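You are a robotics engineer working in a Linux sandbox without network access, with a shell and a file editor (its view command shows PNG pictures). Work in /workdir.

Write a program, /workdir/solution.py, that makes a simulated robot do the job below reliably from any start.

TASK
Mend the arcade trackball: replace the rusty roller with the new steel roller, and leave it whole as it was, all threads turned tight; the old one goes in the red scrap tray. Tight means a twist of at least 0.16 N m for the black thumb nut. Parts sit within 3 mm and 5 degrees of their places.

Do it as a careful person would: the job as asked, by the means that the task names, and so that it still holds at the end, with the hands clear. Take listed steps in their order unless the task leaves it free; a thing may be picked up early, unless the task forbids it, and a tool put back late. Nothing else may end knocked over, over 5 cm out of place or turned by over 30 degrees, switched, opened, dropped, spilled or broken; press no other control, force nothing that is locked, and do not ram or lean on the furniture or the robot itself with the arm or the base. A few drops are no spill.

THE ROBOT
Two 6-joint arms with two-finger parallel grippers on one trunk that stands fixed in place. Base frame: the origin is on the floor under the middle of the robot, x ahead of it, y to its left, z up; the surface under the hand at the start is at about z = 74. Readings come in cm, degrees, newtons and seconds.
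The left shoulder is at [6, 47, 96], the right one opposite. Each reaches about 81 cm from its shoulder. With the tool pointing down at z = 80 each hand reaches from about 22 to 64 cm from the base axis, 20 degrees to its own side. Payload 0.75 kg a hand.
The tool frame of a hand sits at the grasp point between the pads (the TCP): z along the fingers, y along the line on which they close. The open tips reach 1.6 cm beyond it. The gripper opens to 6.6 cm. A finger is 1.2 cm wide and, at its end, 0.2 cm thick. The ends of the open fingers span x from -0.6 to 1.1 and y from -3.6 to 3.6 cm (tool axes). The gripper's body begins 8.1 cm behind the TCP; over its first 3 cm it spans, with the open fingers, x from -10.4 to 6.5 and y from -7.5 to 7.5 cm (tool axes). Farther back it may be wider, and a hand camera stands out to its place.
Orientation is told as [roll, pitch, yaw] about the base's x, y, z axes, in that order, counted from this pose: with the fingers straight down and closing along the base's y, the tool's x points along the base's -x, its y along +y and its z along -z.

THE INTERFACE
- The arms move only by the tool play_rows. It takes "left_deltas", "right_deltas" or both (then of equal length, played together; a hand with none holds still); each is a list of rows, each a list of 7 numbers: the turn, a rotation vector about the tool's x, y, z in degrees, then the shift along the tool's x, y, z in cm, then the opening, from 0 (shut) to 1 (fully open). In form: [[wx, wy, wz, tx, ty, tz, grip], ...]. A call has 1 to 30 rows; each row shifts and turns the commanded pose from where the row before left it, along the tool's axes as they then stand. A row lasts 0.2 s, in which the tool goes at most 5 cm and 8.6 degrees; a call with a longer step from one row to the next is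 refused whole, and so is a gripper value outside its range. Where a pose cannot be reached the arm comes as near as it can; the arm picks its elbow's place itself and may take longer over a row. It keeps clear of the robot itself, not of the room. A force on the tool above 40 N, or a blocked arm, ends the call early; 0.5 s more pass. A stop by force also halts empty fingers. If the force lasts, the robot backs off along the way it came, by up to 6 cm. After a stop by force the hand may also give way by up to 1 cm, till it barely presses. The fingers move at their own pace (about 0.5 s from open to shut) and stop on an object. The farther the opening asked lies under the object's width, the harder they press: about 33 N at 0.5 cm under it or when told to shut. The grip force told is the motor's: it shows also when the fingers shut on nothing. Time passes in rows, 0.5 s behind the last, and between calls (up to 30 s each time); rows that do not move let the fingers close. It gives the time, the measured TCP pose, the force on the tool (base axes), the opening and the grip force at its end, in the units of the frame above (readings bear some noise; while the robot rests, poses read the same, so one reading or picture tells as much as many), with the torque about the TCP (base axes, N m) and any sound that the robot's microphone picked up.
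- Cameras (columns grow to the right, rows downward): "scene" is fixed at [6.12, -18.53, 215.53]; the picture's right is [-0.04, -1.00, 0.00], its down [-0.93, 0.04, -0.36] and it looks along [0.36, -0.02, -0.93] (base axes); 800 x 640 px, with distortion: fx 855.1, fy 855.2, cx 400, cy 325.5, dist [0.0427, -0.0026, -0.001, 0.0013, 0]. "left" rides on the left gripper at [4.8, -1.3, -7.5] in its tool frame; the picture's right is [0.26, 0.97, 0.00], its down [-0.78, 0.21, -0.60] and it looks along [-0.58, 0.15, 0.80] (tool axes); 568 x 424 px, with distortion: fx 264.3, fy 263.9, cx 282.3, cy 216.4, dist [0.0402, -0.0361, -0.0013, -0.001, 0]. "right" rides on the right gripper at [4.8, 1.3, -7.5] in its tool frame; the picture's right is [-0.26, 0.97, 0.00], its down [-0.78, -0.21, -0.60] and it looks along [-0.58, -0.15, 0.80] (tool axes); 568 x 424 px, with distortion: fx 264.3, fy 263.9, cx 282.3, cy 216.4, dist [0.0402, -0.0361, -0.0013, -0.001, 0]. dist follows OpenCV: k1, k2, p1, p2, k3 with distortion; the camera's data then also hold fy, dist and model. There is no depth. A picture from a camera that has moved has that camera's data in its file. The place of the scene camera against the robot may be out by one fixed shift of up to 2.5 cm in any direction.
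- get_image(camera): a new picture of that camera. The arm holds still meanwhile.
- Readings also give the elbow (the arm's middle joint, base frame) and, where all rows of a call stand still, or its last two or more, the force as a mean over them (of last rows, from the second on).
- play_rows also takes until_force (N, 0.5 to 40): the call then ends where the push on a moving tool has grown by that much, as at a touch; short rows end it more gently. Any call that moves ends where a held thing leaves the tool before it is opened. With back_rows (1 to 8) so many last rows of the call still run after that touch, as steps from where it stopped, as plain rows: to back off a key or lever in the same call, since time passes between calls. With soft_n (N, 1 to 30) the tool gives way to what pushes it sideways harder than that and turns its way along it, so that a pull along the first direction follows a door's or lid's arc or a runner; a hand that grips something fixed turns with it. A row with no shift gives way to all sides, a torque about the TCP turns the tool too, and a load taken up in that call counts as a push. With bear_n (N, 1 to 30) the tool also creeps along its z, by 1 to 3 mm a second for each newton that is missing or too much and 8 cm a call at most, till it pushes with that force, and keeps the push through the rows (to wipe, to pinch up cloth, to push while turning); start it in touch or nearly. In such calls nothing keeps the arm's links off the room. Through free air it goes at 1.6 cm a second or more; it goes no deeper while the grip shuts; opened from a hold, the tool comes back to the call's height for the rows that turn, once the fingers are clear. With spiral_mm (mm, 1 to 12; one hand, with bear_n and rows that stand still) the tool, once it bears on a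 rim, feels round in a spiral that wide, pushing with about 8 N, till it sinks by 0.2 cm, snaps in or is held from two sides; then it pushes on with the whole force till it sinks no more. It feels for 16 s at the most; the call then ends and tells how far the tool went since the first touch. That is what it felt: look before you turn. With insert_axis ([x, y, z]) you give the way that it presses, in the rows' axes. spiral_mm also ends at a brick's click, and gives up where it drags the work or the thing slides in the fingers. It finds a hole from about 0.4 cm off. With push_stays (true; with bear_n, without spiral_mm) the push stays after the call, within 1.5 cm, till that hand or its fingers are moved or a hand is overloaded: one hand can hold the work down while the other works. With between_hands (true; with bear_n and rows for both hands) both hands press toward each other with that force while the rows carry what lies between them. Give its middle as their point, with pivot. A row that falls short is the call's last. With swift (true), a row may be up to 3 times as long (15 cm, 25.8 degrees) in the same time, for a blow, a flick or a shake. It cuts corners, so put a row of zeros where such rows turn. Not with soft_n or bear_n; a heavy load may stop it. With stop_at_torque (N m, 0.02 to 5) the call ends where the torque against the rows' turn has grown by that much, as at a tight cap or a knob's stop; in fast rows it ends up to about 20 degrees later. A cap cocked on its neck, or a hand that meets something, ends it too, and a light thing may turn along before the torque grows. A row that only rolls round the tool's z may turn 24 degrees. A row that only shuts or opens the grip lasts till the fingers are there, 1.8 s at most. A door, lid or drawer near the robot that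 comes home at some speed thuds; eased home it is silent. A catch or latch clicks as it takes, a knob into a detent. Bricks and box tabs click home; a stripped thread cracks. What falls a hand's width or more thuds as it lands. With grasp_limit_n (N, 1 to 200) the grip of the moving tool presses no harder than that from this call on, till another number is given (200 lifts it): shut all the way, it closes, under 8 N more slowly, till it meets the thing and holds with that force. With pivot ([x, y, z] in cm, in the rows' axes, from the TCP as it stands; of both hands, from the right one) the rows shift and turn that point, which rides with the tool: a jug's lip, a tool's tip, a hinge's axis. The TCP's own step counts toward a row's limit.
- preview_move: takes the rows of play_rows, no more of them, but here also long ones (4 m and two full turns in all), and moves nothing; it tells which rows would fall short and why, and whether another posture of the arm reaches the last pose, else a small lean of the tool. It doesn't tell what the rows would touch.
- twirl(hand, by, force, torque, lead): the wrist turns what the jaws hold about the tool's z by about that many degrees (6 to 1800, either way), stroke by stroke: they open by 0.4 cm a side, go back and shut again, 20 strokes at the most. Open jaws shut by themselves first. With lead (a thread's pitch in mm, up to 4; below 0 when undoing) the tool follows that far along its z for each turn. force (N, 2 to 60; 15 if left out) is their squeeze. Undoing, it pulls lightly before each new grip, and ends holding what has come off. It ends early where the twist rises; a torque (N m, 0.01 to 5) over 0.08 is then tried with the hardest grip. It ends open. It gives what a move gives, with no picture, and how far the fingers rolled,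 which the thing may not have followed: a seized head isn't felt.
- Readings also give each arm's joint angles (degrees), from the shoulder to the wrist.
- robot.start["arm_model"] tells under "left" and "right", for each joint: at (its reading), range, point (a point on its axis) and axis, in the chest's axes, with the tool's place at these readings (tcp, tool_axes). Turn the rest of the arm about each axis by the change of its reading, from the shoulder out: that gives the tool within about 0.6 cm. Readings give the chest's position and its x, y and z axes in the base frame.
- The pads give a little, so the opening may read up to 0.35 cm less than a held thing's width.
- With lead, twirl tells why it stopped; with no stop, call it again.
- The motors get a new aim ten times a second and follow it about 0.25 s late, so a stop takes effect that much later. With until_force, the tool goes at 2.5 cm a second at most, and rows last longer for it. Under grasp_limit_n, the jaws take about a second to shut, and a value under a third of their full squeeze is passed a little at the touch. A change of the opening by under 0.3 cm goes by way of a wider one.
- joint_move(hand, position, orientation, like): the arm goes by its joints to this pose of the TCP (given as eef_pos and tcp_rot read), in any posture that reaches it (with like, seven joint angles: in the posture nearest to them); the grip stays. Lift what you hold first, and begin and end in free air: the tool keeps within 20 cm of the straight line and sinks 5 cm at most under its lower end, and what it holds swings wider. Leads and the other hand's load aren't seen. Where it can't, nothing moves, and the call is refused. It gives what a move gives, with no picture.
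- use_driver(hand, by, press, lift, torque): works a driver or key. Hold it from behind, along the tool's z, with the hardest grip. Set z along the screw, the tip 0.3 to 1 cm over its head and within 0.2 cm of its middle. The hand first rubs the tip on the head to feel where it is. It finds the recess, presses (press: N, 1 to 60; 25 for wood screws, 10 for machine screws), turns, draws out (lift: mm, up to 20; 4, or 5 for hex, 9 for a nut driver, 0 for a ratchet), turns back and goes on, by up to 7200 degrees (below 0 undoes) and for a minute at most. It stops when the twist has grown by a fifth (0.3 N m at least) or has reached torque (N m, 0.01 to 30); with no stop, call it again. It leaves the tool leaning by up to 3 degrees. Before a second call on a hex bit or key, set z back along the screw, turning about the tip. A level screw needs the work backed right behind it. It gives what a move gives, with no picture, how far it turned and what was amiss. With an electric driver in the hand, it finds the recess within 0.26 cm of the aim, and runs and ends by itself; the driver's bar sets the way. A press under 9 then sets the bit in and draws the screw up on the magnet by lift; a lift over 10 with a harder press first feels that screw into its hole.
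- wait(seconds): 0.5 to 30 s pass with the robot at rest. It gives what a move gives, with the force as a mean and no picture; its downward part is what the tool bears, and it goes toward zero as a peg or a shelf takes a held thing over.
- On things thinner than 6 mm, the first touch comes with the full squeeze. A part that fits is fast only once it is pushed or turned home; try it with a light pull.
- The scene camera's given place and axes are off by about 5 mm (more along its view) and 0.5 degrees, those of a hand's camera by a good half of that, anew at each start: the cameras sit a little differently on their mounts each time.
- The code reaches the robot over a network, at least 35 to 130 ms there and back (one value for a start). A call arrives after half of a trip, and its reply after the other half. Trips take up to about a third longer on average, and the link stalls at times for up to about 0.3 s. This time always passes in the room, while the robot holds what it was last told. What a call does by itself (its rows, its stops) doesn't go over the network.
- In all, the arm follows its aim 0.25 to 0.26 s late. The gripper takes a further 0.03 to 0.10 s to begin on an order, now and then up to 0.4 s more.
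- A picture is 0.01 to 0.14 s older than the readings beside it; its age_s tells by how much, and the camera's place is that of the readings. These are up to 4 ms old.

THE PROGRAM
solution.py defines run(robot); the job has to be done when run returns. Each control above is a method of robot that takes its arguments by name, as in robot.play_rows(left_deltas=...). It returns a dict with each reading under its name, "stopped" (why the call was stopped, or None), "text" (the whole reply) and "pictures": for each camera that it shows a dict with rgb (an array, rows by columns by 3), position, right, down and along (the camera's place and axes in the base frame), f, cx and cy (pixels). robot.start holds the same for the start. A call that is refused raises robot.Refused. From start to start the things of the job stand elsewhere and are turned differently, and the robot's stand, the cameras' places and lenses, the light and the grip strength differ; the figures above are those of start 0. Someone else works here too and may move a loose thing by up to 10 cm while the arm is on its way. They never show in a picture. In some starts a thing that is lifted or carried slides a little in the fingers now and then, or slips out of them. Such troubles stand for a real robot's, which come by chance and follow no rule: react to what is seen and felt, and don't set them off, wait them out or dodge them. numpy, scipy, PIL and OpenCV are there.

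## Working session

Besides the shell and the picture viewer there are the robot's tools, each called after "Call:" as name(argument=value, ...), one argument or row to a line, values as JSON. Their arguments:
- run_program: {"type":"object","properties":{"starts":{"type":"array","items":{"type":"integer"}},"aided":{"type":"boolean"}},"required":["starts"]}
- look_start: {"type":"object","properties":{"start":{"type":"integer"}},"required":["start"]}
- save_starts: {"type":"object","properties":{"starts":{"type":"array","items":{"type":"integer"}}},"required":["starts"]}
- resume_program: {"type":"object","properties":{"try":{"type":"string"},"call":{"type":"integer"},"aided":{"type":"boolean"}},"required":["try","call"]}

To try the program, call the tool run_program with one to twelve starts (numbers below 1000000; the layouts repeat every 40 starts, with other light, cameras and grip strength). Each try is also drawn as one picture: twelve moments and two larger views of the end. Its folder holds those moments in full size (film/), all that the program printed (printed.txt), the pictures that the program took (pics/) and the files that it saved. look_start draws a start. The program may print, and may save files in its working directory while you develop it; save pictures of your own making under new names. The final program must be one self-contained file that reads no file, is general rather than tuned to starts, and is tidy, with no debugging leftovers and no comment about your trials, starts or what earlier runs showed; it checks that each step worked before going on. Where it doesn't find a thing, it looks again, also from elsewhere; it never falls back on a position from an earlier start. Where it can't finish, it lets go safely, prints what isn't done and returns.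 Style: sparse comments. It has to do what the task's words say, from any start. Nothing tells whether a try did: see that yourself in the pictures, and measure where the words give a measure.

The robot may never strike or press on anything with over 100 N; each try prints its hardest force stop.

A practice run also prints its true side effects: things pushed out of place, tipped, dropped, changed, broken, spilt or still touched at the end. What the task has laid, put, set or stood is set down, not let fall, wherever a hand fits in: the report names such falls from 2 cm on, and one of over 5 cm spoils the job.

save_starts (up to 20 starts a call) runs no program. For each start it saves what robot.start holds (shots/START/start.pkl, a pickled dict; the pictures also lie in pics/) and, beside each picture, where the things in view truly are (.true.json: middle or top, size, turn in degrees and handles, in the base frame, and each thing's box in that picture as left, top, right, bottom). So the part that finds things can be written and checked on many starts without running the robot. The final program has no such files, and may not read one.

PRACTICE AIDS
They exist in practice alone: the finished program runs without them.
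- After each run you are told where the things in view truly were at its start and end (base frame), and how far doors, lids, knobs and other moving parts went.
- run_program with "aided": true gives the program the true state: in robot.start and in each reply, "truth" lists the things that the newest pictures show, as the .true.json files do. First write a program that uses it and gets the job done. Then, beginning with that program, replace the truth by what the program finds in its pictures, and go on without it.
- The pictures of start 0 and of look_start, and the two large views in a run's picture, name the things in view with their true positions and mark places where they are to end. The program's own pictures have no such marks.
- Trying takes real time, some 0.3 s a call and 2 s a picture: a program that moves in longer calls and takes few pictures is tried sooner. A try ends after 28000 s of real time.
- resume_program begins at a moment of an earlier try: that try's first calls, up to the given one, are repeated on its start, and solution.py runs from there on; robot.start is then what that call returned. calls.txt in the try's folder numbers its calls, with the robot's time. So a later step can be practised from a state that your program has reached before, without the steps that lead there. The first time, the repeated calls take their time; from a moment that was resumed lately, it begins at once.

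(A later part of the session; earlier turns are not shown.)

```bash
cd /workdir && wc -l src/*.py && ls runs | tail -30
```

```text
  172 src/a_geom.py
  182 src/b_parts.py
  228 src/c_vision.py
  297 src/d_arm.py
  450 src/e_bench.py
  226 src/f_job.py
 1555 total
033_start18
033_start20
033_start22
033_start23
033_start36
033_start38
038_start13
038_start22
038_start23
038_start36
038_start38
038_start58
038_start60
038_start72
039_start38
040_start10
040_start26
040_start28
040_start33
040_start36
040_start38
040_start9
041_start10
041_start2
041_start26
041_start28
041_start33
041_start36
041_start72
041_start9
```

```bash
cd /workdir && cat src/f_job.py
```

```text
# ---------------------------------------------------------------- the job

THREAD_PITCH, THREAD_TURNS = 0.1, 5.7
GENTLE_GRIP = 15
# Twists (N m) that prove the nut tight despite the joints' friction: at a peak, or kept up while something slips.
PEAK_TWIST, STEADY_TWIST = 0.32, 0.24


class Swivel:
    """A hand that swings to and fro about the nut's axis; `middle` is its pose at angle zero in the nut's frame."""

    def __init__(self, arm, nut, middle):
        self.arm, self.nut, self.middle, self.angle = arm, nut, middle, 0
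        lean = norm(swing(-Z, middle[:3, 2]))
        self.limit = np.interp(lean, (0, 4, 10, 20), (70, 50, 38, 27))

    def pose(self, angle, height=0.0):
        return self.nut.pose @ flat(Z * height, angle) @ self.middle

    def to(self, angle, height=0.0, touching=True):
        angles = np.linspace(self.angle, angle, int(abs(angle - self.angle) / 7) + 2)[1:]
        self.arm.follow([self.pose(between, height) for between in angles], fine=True, touching=touching)
        self.angle = angle

    def regrip(self, angle, force):
        self.arm.grip(Nut.opening)
        self.to(angle, touching=False)
        self.arm.settle(self.pose(angle), 0.1, tries=4, fine=True)
        if abs(self.arm.grip(0, grasp_limit_n=force) - Nut.width) > 0.3:
            raise Mishap('the fingers missed the thumb nut')
        self.arm.hold = inv(self.arm.pose) @ self.nut.pose


class Job(Bench):
    """Takes the trackball apart, swaps the roller and puts it together again."""
    turns = 0.0
    empty_seat = None

    def on_stud(self, turns):
        return raised(self.cover.pose @ Cover.nut_seat, np.clip(turns, 0, THREAD_TURNS) * THREAD_PITCH)

    def nut_is_on(self):
        if self.nut.distance_from(self.on_stud(self.turns)) > 0.5:
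            self.unmount(self.nut)
        return self.nut in self.assembly

    def nut_hold(self, *poses):
        poses = raised(self.on_stud(0), 1), *poses
        return self.choose(self.nut, *[self.grasp_costs(self.nut, pose) for pose in poses])

    def reach_nut(self):
        self.nut.pose = self.on_stud(self.turns)
        arm, hold = self.nut_hold()
        return Swivel(arm, self.nut, self.reach_for(arm, self.nut, hold, self.cover))

    def strokes(self, way):
        """Turns the nut about once round, up (1) or down (-1) its thread, pausing after each stroke."""
        hand = self.reach_nut()
        for _ in range(int(np.ceil(170 / hand.limit))):
            hand.regrip(-way * hand.limit, FULL_GRIP if way > 0 and self.turns < 0.2 else GENTLE_GRIP)
            self.turns += way * hand.limit / 180
            self.nut.pose = self.on_stud(self.turns)
            hand.to(way * hand.limit)
            yield hand
        self.release(hand.arm, Nut.opening)

    def comes_free(self, arm):
        """Pulls lightly on the held nut and watches whether the cover stays behind."""
        def over_cover():
            return apply(inv(self.fit(self.cover, [arm.look()], self.cover.pose, TUMBLING)[0]) @ arm.pose, PINCH)[2]

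        arm.grip(0, grasp_limit_n=FULL_GRIP)
        before, start, joints = over_cover(), arm.pose, arm.goal
        for lift in np.arange(0.3, 1.8, 0.15):
            arm.follow([raised(start, lift)], fine=True, touching=True)
            if (arm.pose - start)[2, 3] > 0.4:
                break
        if over_cover() - before > 0.25:
            self.unmount(self.nut)
            arm.load = self.nut
        else:
            arm.drive([joints], touching=True)
        return arm.load is self.nut

    def loosen_nut(self):
        while self.nut_is_on():
            if self.turns > 2 * THREAD_TURNS:
                raise Stuck('the thumb nut does not come off')
            if self.turns > THREAD_TURNS - 1.2:
                self.look_round()
            for hand in self.strokes(1):
                if self.turns > THREAD_TURNS and self.comes_free(hand.arm):
                    break
        return True

    def start_nut(self, offset):
        """Presses the nut on the stud and turns it. Tells whether the thread has taken."""
        if not self.held:
            arm, hold = self.nut_hold(self.nut.pose)
            self.pick(arm, self.nut, hold)
        arm = self.working
        tool = self.hover(arm, self.cover, frame(offset + Z * THREAD_TURNS * THREAD_PITCH) @ Cover.nut_seat, 1)
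        loose = Nut()
        loose.pose = tool @ arm.hold
        hand = Swivel(arm, loose, inv(arm.hold))
        hand.angle = min(hand.limit, 45)
        arm.go(hand.pose(hand.angle, 0.4), 0.04, pace=0.4)
        for height in (0.1, -0.2, -0.5):
            hand.to(hand.angle, height)
        hand.to(-hand.angle, -0.5)
        arm.load = None
        if self.comes_free(arm):
            return False
        self.release(arm, Nut.opening)
        self.turns = THREAD_TURNS - 0.2
        self.mount(self.nut, self.cover, inv(self.cover.pose) @ self.on_stud(self.turns))
        return True

    def wrench(self):
        """Turns the nut on in small steps with the hardest grip. Tells whether it has come tight."""
        hand, twists, tight = self.reach_nut(), [0] * 6, False
        hand.regrip(min(hand.limit, 30), FULL_GRIP)
        while not tight and hand.angle > -hand.limit:
            hand.to(hand.angle - 4)
            twists = [*twists[1:], hand.arm.torque]
            tight = twists[-1] >= PEAK_TWIST or np.mean(twists) >= STEADY_TWIST
        self.release(hand.arm, Nut.opening)
        return tight

    def tighten_nut(self):
        """Runs the nut down with a grip that slips before it is tight, tightens it and sees if it is down."""
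        while self.turns > 0.3:
            for hand in self.strokes(-1):
                if hand.arm.torque > PEAK_TWIST / 2 and self.turns < 1:
                    self.turns = 0
        if not any(self.wrench() and self.wrench() for _ in range(20)):
            raise Stuck('the thumb nut does not come tight')
        pose, share = self.fit(self.nut, self.find(self.cover), self.on_stud(0), TUMBLING)
        if share < GOOD_FIT:
            raise Mishap('the thumb nut is not where it was')
        self.turns = (pose - self.on_stud(0))[2, 3] / THREAD_PITCH
        return self.turns < 3

    def unscrew_nut(self):
        self.persist(self.loosen_nut, self.cover, self.nut)
        self.set_aside(self.nut)

    def screw_nut(self):
        offsets = itertools.cycle([np.zeros(3)] * 2 + circle(0.15, 0, 4) + circle(0.25, 0, 6))
        self.persist(lambda: (self.nut_is_on() or any(self.start_nut(next(offsets)) for _ in range(3)))
                     and self.tighten_nut(), self.cover, self.nut)

    def rest_ball(self):
        if norm((self.new.pose - self.ring.pose)[:2, 3]) < 9:
            self.set_aside(self.new)
        self.bring(self.ball, self.ring, Ring.seat, 0.5)

    def scrap_roller(self):
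        views = self.find(self.housing)
        body = np.linspace(-X, X, 9) * 1.5
        rust = [colour_at(views, 'rust', apply(self.housing.pose @ seat, body)).mean() for seat in Housing.roller_seats]
        if max(rust) < 0.3:
            raise Stuck('neither roller looks rusty')
        self.empty_seat = Housing.roller_seats[np.argmax(rust)]
        self.mount(self.sound, self.housing, Housing.roller_seats[np.argmin(rust)])
        self.mount(self.old, self.housing, self.empty_seat)
        yaw = heading((inv(self.tray.pose) @ self.old.pose)[:3, 0])
        self.bring(self.old, self.tray, flat(Z * Tray.deck, yaw) @ Roller.resting, 3)

    def make_room(self):
        """Draws the open housing a little away from the new roller if it is in the hand's way."""
        pose, shift = self.housing.pose, frame(self.housing.pose[:3, 0] * -1.8)
        costs = []
        for place in (shift @ pose, pose):
            self.note(self.housing, place)
            costs.append(self.grasp_costs(self.new, self.new.pose).min())
        if costs[0] < costs[1] - 25 and norm((shift @ pose)[:2, 3]) < 3:
            arm, hold = self.choose(self.housing, self.grasp_costs(self.housing, pose))
            self.reach_for(arm, self.housing, hold)
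            arm.grip(0, grasp_limit_n=FULL_GRIP)
            arm.move(shift @ arm.pose, pace=0.2)
            self.release(arm, Housing.opening)
            self.note(self.housing, shift @ self.housing.pose)
        return True

    def seat_roller(self):
        self.persist(self.make_room, self.housing)
        self.install(self.new, self.empty_seat)

    def install(self, thing, seat):
        self.find(self.housing)
        self.bring(thing, self.housing, seat, 0.25)
        self.mount(thing, self.housing, seat)

    def steps(self):
        return [('find the parts', self.survey),
                ('take off the thumb nut', self.unscrew_nut),
                ('take off the cover', lambda: self.set_aside(self.cover)),
                ('take out the ball', self.rest_ball),
                ('put the rusty roller in the scrap tray', self.scrap_roller),
                ('seat the new roller', self.seat_roller),
                ('seat the ball', lambda: self.install(self.ball, Housing.ball_seat)),
                ('seat the cover', lambda: self.install(self.cover, Housing.cover_seat)),
                ('screw the thumb nut tight', self.screw_nut)]

    def clear_hands(self):
        self.let_go()
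        if self.working:
            self.park(self.working)


def run(robot):
    job = Job(robot)
    steps = job.steps()
    try:
        while steps:
            steps[0][1]()
            print('Done:', steps.pop(0)[0])
            job.look_round()
    except (Stuck, robot.Refused) as trouble:
        print(f'Stopped, because {trouble}. Not done:', '; '.join(name for name, _ in steps))
    try:
        job.clear_hands()
    except (Stuck, robot.Refused) as trouble:
        print(f'The hands could not be drawn back, because {trouble}.')
```

```bash
cd /workdir && cat src/e_bench.py
```

```text
# ---------------------------------------------------------------- the bench

CLUTTER_HEIGHT = 2.2
PARKED_AHEAD = 20
TOO_AWKWARD = 130
GOOD_FIT = 0.42


class Bench:
    """Knows where things are, and moves them about without touching others."""

    def __init__(self, robot):
        self.robot = robot
        self.right, self.left = self.arms = Arm(robot, 'right'), Arm(robot, 'left')
        self.board, self.tray, self.ring, self.housing = Board(), Tray(), Ring(), Housing()
        self.cover, self.ball, self.nut = Cover(), Ball(), Nut()
        self.old, self.new = Roller('rusty roller', 'rust'), Roller('new roller', 'steel')
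        self.sound = Roller('sound roller', 'steel')
        self.things = [self.tray, self.ring, self.housing, self.cover, self.ball, self.nut, self.old, self.new, self.sound]
        self.assembly = [self.housing]
        self.working = self.scene_camera = self.chart = None

    @property
    def held(self):
        return self.working and self.working.load

    def bodies(self, *without):
        return [(thing.shapes, thing.pose) for thing in self.things if thing.pose is not None and thing not in without]

    def ground(self, points):
        inside = (np.abs(apply(inv(self.board.pose), points)[..., :2]) < self.board.shapes[0].half[:2]).all(-1)
        return np.where(inside, 0, -self.board.thickness)

    def level(self, points, *without):
        """Height of the ground under points, or of the deck of a thing that stands there."""
        level = self.ground(points)
        for thing in self.things:
            if thing.deck is not None and thing.pose is not None and thing not in without:
                outer = thing.shapes[0]
                over = (np.abs(apply(inv(thing.pose), points) - outer.centre) < outer.half)[..., :2].all(-1)
                level = np.where(over, np.maximum(level, thing.pose[2, 3] + thing.deck), level)
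        return level

    def holds_assembly(self, thing):
        return thing in self.assembly and thing.deck is not None

    def is_covered(self, thing):
        lid = {self.housing: self.cover, self.ring: self.ball}.get(thing)
        return lid is not None and norm((lid.pose - thing.pose)[:2, 3]) < 4

    def note(self, thing, pose):
        """Records where a thing is; assembled parts shift together."""
        shift = pose @ inv(thing.pose)
        for other in self.assembly if self.holds_assembly(thing) else [thing]:
            other.pose = shift @ other.pose

    def mount(self, thing, host, seat):
        thing.pose = host.pose @ seat
        self.assembly.append(thing)

    def unmount(self, thing):
        self.assembly = [part for part in self.assembly if part is not thing]

    def nearest(self, point):
        return min(self.arms, key=lambda arm: (arm.load is None, norm(point - arm.shoulder)))

    # ---- getting to know the place

    def scene(self, earlier=None, ahead=PARKED_AHEAD):
        """A view from the fixed camera; an earlier picture fills in what the dark arms hide."""
        for arm in self.arms:
            self.park(arm, ahead)
        picture = dict(self.robot.get_image(camera='scene')['pictures']['scene'])
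        if earlier:
            hidden = 0.85 * np.max(earlier['rgb'], axis=2) > np.max(picture['rgb'], axis=2)
            picture['rgb'] = np.where(hidden[..., None], earlier['rgb'], picture['rgb'])
        view = View(picture)
        if self.scene_camera is not None:
            view.T = self.scene_camera
        return view

    def find_trackball(self):
        """Gives a view that shows the closed trackball, and its cover's pose in the robot's base frame."""
        picture, table = self.robot.start['pictures']['scene'], lambda _: TABLE_HEIGHT + Board.thickness
        for ahead, enough in ((PARKED_AHEAD, 0.6), (36, 0.5), (50, GOOD_FIT)):
            view = self.scene(picture, ahead)
            score, pose = search([view], TRACKBALL_SIGNS, (45, 0), 45, table, range(0, 360, 6), step=0.4)[0]
            pose, share = fit_part([view], Cover.shapes, pose @ Housing.cover_seat, SLIDING, reaches=(8, 5, 3, 2))
            if score > 0.1 and share > enough:
                return view, pose
            picture = view.lens
        raise Stuck('the trackball was not found')

    def survey(self):
        scene, pose = self.find_trackball()
        self.right.base = self.left.base = Housing.cover_seat @ inv(pose)
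        self.scene_camera = scene.T = self.right.base @ scene.T
        self.housing.pose = HOME
        self.mount(self.ball, self.housing, Housing.ball_seat)
        self.mount(self.cover, self.housing, Housing.cover_seat)
        self.mount(self.nut, self.cover, Cover.nut_seat)
        pose = search([scene], Board.signs, (0, 0), 30, lambda _: 0, Board.yaws, step=0.5)[0][1]
        self.board.pose = fit_part([scene], Board.shapes, pose, SLIDING, self.bodies(), (8, 5, 3, 2))[0]
        self.park(self.left)
        views = [*self.calibrate(self.right, [((3, -14, 0), 27, 50, 0), ((8, -24, 0), 27, -20, -15),
                                              ((-8, -12, 0), 26, -20, -10)]),
                 *self.calibrate(self.left, [((5, 14, 0), 25, -40, 0), ((3, 28, 0), 27, 20, -15),
                                             ((-8, 12, 0), 24, 20, -10)])]
        self.chart = Chart(self.ground)
        self.chart.add_thing(self.housing)
        for view in views:
            self.chart.add_view(view)
        for thing in (self.tray, self.ring, self.new):
            self.find(thing, [pose for _, pose in self.spot(thing, [scene, *views], (0, 0), 42)])

    def calibrate(self, arm, surroundings):
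        """Looks at the closed trackball from many sides to learn how the arm's readings are off."""
        top, mirror = np.array([0, 0, 6.8]), 1 if arm is self.right else -1
        stations = [(top, distance, roll * mirror, pitch) for distance, roll, pitch in
                    ((24, -20, 0), (20, 45, 0), (19, -75, 0), (16, -130, 0), (16, -20, 15), (16, 120, -5))]
        views, marks = [], []
        for point, distance, roll, pitch in stations + surroundings:
            view = self.look_at(arm, np.array(point, float), distance, roll, pitch)
            views.append(view)
            arm.fit_mount(views)
            if len(views) <= 3:
                marks += self.sight_trackball(arm.place_camera(view), top)
                arm.fit_to_marks(marks)
            if len(views) == 3:
                arm.fit_to_edges(views, self.assembly, self.board)
        if arm.fit_to_edges(views, self.assembly, self.board) < 0.5:
            raise Stuck(f'the pictures of the {arm.side} hand do not agree with its readings')
        return views

    def sight_trackball(self, view, top):
        expected, scale = view.project(top), view.pixels_per_cm(top)
        area = np.pi * (2.3 * scale) ** 2
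        balls = [c for c, a in view.blobs('yellow') if 0.3 * area < a < 2.5 * area and norm(c - expected) < 130]
        marks = [(view, top, pixel) for pixel in balls[:1]]
        for bar in Cover.bars * len(marks):
            point = apply(self.cover.pose, bar.centre)
            near = view.project(point) + balls[0] - expected
            marks += [(view, point, c) for c, _ in view.blobs('orange', area / 10) if norm(c - near) < 2.5 * scale][:1]
        return marks

    # ---- finding things

    def spot(self, thing, views, centre, reach):
        """Places where a thing seems to lie, with their scores, best first."""
        def level(points):
            return (thing.pose - thing.resting)[2, 3] if fixed else self.level(points, thing) + perch

        fixed, found = self.holds_assembly(thing), []
        for perch in (0,) if fixed else thing.perches:
            found += search(views, thing.signs, centre, reach, level, thing.yaws, self.bodies(thing, *self.assembly * fixed))
        found.sort(key=lambda place: -place[0])
        return [(score, pose @ thing.resting) for score, pose in found[:6] if score > 0.08]

    def fit(self, thing, views, guess, freedom):
        fits = [fit_part(views, thing.shapes, guess, freedom, self.bodies(), reaches)
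                for reaches in ((14, 8, 5, 3, 2), (4, 3, 2))]
        return max(fits, key=lambda fit: fit[1])

    def track(self, thing, views):
        """Corrects a thing's pose by a little. Tells whether it was seen there."""
        pose, share = self.fit(thing, views, thing.pose, SLIDING)
        if share > GOOD_FIT:
            self.note(thing, pose)
        return share > GOOD_FIT

    def inspect(self, thing, guess):
        """Looks for a thing from three sides near a guessed pose. Gives the views if it is found."""
        for _ in range(2):
            point, arm = guess[:3, 3], self.nearest(guess[:3, 3])
            distance = 13 + thing.shapes[0].half.max()
            views = [self.look_at(arm, point, distance, roll) for roll in (70, 0, -70)]
            for view in views:
                self.chart.add_view(view)
            fits = [(score, *self.fit(thing, views, pose, SLIDING if thing in self.assembly else thing.freedom))
                    for score, pose in [(0.7, guess), *self.spot(thing, views, point, 12)]]
            _, guess, share = max(fits, key=lambda fit: fit[0] * fit[2] ** 2)
            if share < GOOD_FIT:
                break
            if norm(guess[:3, 3] - point) < 3:
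                thing.pose = guess if thing.pose is None else thing.pose
                self.note(thing, guess)
                self.chart.add_thing(thing)
                return views
        return None

    def find(self, thing, guesses=None):
        """Gets a thing's exact pose, searching ever more widely if it is not where it should be."""
        def leads():
            yield from [thing.pose] if guesses is None else guesses
            centre = (HOME if thing.pose is None else thing.pose)[:3, 3] * [1, 1, 0]
            for spread in (9, 25):
                views = [self.scene()]
                for point in (centre + [x * 8, y * spread, 0] for y in (1, 0, -1) for x in (-1, 1)):
                    views.append(self.look_at(self.nearest(point), point, 26, 0, -10))
                yield from (pose for _, pose in self.spot(thing, views, centre, 2 * spread))

        for guess in leads():
            views = self.inspect(thing, guess)
            if views:
                return views
        raise Stuck(f'the {thing.name} was not found')

    def look_round(self):
        """Makes sure that the loose parts still lie where they were last seen."""
        for thing in (self.cover, self.ball, self.new, self.nut):
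            point = thing.pose[:3, 3]
            if thing not in self.assembly and not self.track(thing, [self.look_at(self.nearest(point), point, 18)]):
                self.find(thing)

    # ---- moving about

    def room(self, points, *without):
        """Distance of points from the nearest known thing."""
        flat_points = points.reshape(-1, 3)
        room = np.full(len(flat_points), 9.0)
        for shapes, T in self.bodies(*without):
            local = apply(inv(T), flat_points)
            near = np.flatnonzero((np.abs(local - shapes[0].centre) < shapes[0].half.max() + 4).all(1))
            for shape in shapes:
                if shape.solid:
                    room[near] = np.minimum(room[near], shape.distance(local[near]))
        return room.reshape(points.shape[:-1])

    def is_free(self, arm, poses, margin=1.2):
        points = hand_points(max(arm.width, arm.opening))
        if arm.load:
            points = np.r_[points, apply(arm.hold, arm.load.surface())]
        points = apply_each(poses, points)
        return min(self.room(points, arm.load).min(), points[..., 2].min() - CLUTTER_HEIGHT) > margin

    def park(self, arm, ahead=PARKED_AHEAD):
        goal = frame(arm.shoulder + arm.base[:3, :3] @ [ahead, -0.15 * arm.points[1][1], 7], arm.base[:3, :3] @ hand_axes(0))
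        if arm is self.working:
            self.travel(arm, goal)
            self.working = None
        else:
            arm.move(goal)

    def travel(self, arm, goal):
        """Goes up just high enough to pass over everything, across, and down to the goal."""
        if self.working not in (None, arm):
            self.park(self.working)
        self.working, start = arm, arm.pose
        for level in np.arange(min(start[2, 3], goal[2, 3]), 32, 0.7):
            up, over = (raised(pose, max(level - pose[2, 3], 0)) for pose in (start, goal))
            if self.is_free(arm, [up, *arm.line(up, over, 1.0)]):
                break
        arm.move(up, over, goal, pace=1.2 if arm.load else 2.5)

    def look_at(self, arm, point, distance, roll=0, pitch=0):
        arm.opening = FULL_OPENING
        for farther in range(20):
            pose = arm.viewpoint(point, distance + farther, arm.bearing(point) + roll, pitch)
            if self.is_free(arm, pose, 1.5) and arm.clears_stand(pose[:3, 3], -2):
                break
        try:
            self.travel(arm, pose)
        except Mishap as mishap:
            print(f'Looking from elsewhere, because {mishap}.')
        return arm.look()

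    # ---- choosing how to hold things and where to put them

    def costs(self, arm, thing, tools, limit=TOO_AWKWARD):
        """How awkward and how cramped each of an array of tool poses is."""
        def least_room(tools):
            points = apply_each(tools, hand_points(thing.opening))
            height = points[..., 2] - self.ground(points)
            unknown = np.maximum(self.chart.room(points), height - CLUTTER_HEIGHT)
            return np.min([self.room(points, thing), height + 0.15, unknown], axis=(0, 2))

        costs = arm.strain(tools)
        possible = costs < limit
        if possible.any():
            costs[possible] += 150 * np.maximum(0.35 - least_room(tools[possible]), 0)
        return costs

    def stance(self, arm, thing, pose, hold):
        """The best tool pose that has a thing, held in this way, at a pose."""
        tools = pose @ thing.spins @ inv(hold)
        costs = self.costs(arm, thing, tools)
        if costs.min() > TOO_AWKWARD + 20:
            raise Mishap(f'the {arm.side} hand cannot get at the {thing.name} there')
        return tools[costs.argmin()]

    def grasp_costs(self, thing, pose):
        """The cost of each arm (rows) holding a thing at a pose by each of its grasps (columns)."""
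        grasps, penalties = (np.array(column, float) for column in zip(*thing.grasps))
        costs = np.full((len(self.arms), len(grasps)), float(TOO_AWKWARD))
        for (arm, best), spin in itertools.product(zip(self.arms, costs), thing.spins):
            best[:] = np.minimum(best, self.costs(arm, thing, pose @ spin @ grasps, best))
        return costs + penalties / 2

    def choose(self, thing, *costs):
        """The arm and the hold that suit all these grasp costs best."""
        total = np.where(np.max(costs, axis=0) < TOO_AWKWARD, sum(costs), np.inf)
        if np.isinf(total.min()):
            raise Stuck(f'neither hand can take the {thing.name} where it has to go')
        arm, grasp = np.unravel_index(total.argmin(), total.shape)
        return self.arms[arm], inv(thing.grasps[grasp][0])

    def free_spot(self, thing, near, yaw, arms):
        """A resting pose close to a point, in easy reach of the arms, with room for fingers all round."""
        spots = np.array(list(itertools.product(range(-40, 41), range(-40, 41), [0.0])))
        spots[:, 2] = self.ground(spots)
        outline = apply(flat((0, 0, 0), yaw), thing.surface(2)) * [1, 1, 0] + Z * 0.5
        reach = np.array([norm((spots - arm.shoulder)[:, :2], axis=1) for arm in arms])
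        off_board = (spots[:, 2] < 0) * 3 * norm(outline, axis=1).max()
        costs = norm(spots - near, axis=1) + 5 * np.maximum(np.abs(reach - 43) - 13, 0).max(0) + off_board
        for spot in spots[np.argsort(costs + 500 * ~arms[0].clears_stand(spots, 3))]:
            if self.chart.room(spot + outline).min() > 2 and self.room(spot + outline, thing).min() > 3.5 \
                    and (self.level(spot + outline + 1.5 * np.sign(outline), thing) == spot[2]).all():
                return flat(spot, yaw) @ thing.resting
        raise Stuck(f'there is no free place for the {thing.name}')

    def spare_seat(self, thing):
        point = thing.pose[:3, 3] * [1, 1, 0]
        return inv(self.board.pose) @ self.free_spot(thing, point, heading(thing.pose[:3, 0]), [self.nearest(point)])

    # ---- handling

    def standoff(self, pose, depth):
        """A tool pose drawn back along the fingers by a depth, or until they have room to open."""
        fingers = np.vstack([hand_points(opening) for opening in np.linspace(0, FULL_OPENING, 5)])
        while depth < 12 and self.room(apply(pose, fingers - Z * depth)).min() < 0.8:
            depth += 0.5
        return pose @ frame(Z * -depth)

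    def reach_for(self, arm, thing, hold, guide=None):
        """Brings the open fingers round a thing, checking on the way where it (or its guide) is."""
        guide = guide or thing
        grasp = inv(thing.pose) @ self.stance(arm, thing, thing.pose, hold)
        arm.opening = FULL_OPENING
        self.travel(arm, self.standoff(thing.pose @ grasp, 5))
        for depth in (-1.8, 0):
            if not self.track(guide, [arm.look()]):
                raise Mishap(f'the {guide.name} is not where it was')
            arm.grip(thing.opening)
            arm.go(thing.pose @ grasp @ frame(Z * depth), 0.08, pace=0.4 - depth / 4)
        return grasp

    def pick(self, arm, thing, hold):
        self.reach_for(arm, thing, hold)
        if abs(arm.grip(0, grasp_limit_n=FULL_GRIP) - thing.width) > 0.3:
            raise Mishap(f'the fingers missed the {thing.name}')
        arm.load, arm.hold = thing, inv(arm.pose) @ thing.pose
        arm.move(raised(arm.pose, 1.5), pace=0.4)

    def check_hold(self, arm, view):
        """Sees how the load really sits in the fingers."""
        thing, pivot = arm.load, arm.pose @ frame(PINCH)
        fits = []
        for angle, slide in itertools.product((0, -15, 15, -35, 35), (0, 0.5)):
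            guess = pivot @ twist([0, angle, 0, 0, 0, slide]) @ inv(pivot) @ arm.pose @ arm.hold
            fits.append(fit_part([view], thing.shapes, guess, PINCHED, self.bodies(), pivot=pivot))
        pose, share = max(fits, key=lambda fit: fit[1] + 0.15 * (fit is fits[0]))
        if share > GOOD_FIT:
            thing.pose, arm.hold = pose, inv(arm.pose) @ pose

    def hover(self, arm, host, seat, height):
        """Brings the load exactly over a seat. Gives the tool pose that would have it seated."""
        thing = arm.load
        self.travel(arm, raised(self.stance(arm, thing, host.pose @ seat, arm.hold), height + 2))
        for _ in range(2):
            view = arm.look()
            self.check_hold(arm, view)
            if host is not self.board and len(view.outline(host.shapes, host.pose, self.bodies())[0]) > 40:
                if not self.track(host, [view]):
                    raise Mishap(f'the {host.name} is not where it was')
            tool = self.stance(arm, thing, host.pose @ seat, arm.hold)
            arm.go(raised(tool, height), 0.05, pace=0.6)
        return tool

    def release(self, arm, opening):
        arm.load = None
        arm.grip(max(opening, arm.width))
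        arm.move(self.standoff(arm.pose, 3.5), pace=0.7)

    def place(self, arm, host, seat):
        thing = arm.load
        tool = self.hover(arm, host, seat, 1.4)
        arm.go(raised(tool, 0.08), 0.11, pace=0.25, tries=3)
        self.release(arm, thing.opening)
        thing.pose = host.pose @ seat

    def let_go(self):
        """Empties the working hand: a load is set down at a free place."""
        arm = self.working
        if self.held:
            self.place(arm, self.board, self.spare_seat(self.held))
        elif arm and arm.opening < FULL_OPENING:
            self.release(arm, arm.width + 0.8)

    def persist(self, attempt, *things):
        """Repeats an attempt until it succeeds; after a mishap it lets go and finds the things anew."""
        upset = False
        for _ in range(TRIES):
            try:
                if upset:
                    self.let_go()
                    for thing in things:
                        if thing is not self.board and not self.is_covered(thing):
                            self.find(thing)
                upset = False
                if attempt():
                    return
            except Mishap as mishap:
                print(f'Trying again, because {mishap}.')
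                upset = True
        raise Stuck(f'{TRIES} tries failed')

    def route(self, thing, host, seat):
        """Arm, hold, host and seat for a thing's next move: straight there, or first to where it can be taken anew."""
        goal = host.pose @ seat
        here, there = self.grasp_costs(thing, thing.pose), self.grasp_costs(thing, goal)
        if isinstance(thing, Roller) and (here + there).min() > here.min() + there.min() + 35:
            middle = (self.right.shoulder + self.left.shoulder) / 2 + self.right.base[:3, :3] @ X * 35
            goal = self.free_spot(thing, middle * [1, 1, 0], heading(goal[:3, 0]), self.arms)
            host, seat, there = self.board, inv(self.board.pose) @ goal, self.grasp_costs(thing, goal)
        return (*self.choose(thing, here, there), host, seat)

    def bring(self, thing, host, seat, within):
        """Moves a thing onto a seat of a host, until it is seen to sit there."""
        def attempt():
            target = host, seat
            if self.is_covered(host):
                self.set_aside(thing)
                self.find(host)
            if not self.held:
                arm, hold, *target = self.route(thing, host, seat)
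                self.pick(arm, thing, hold)
            self.place(self.working, *target)
            views = self.find(thing)
            if target[0] is self.tray:
                self.find(host)
            elif target[0] is self.housing:
                self.track(host, views)
            return thing.distance_from(host.pose @ seat) < within

        self.unmount(thing)
        self.persist(attempt, thing, host)

    def set_aside(self, thing):
        self.bring(thing, self.board, self.spare_seat(thing), 2.5)
```

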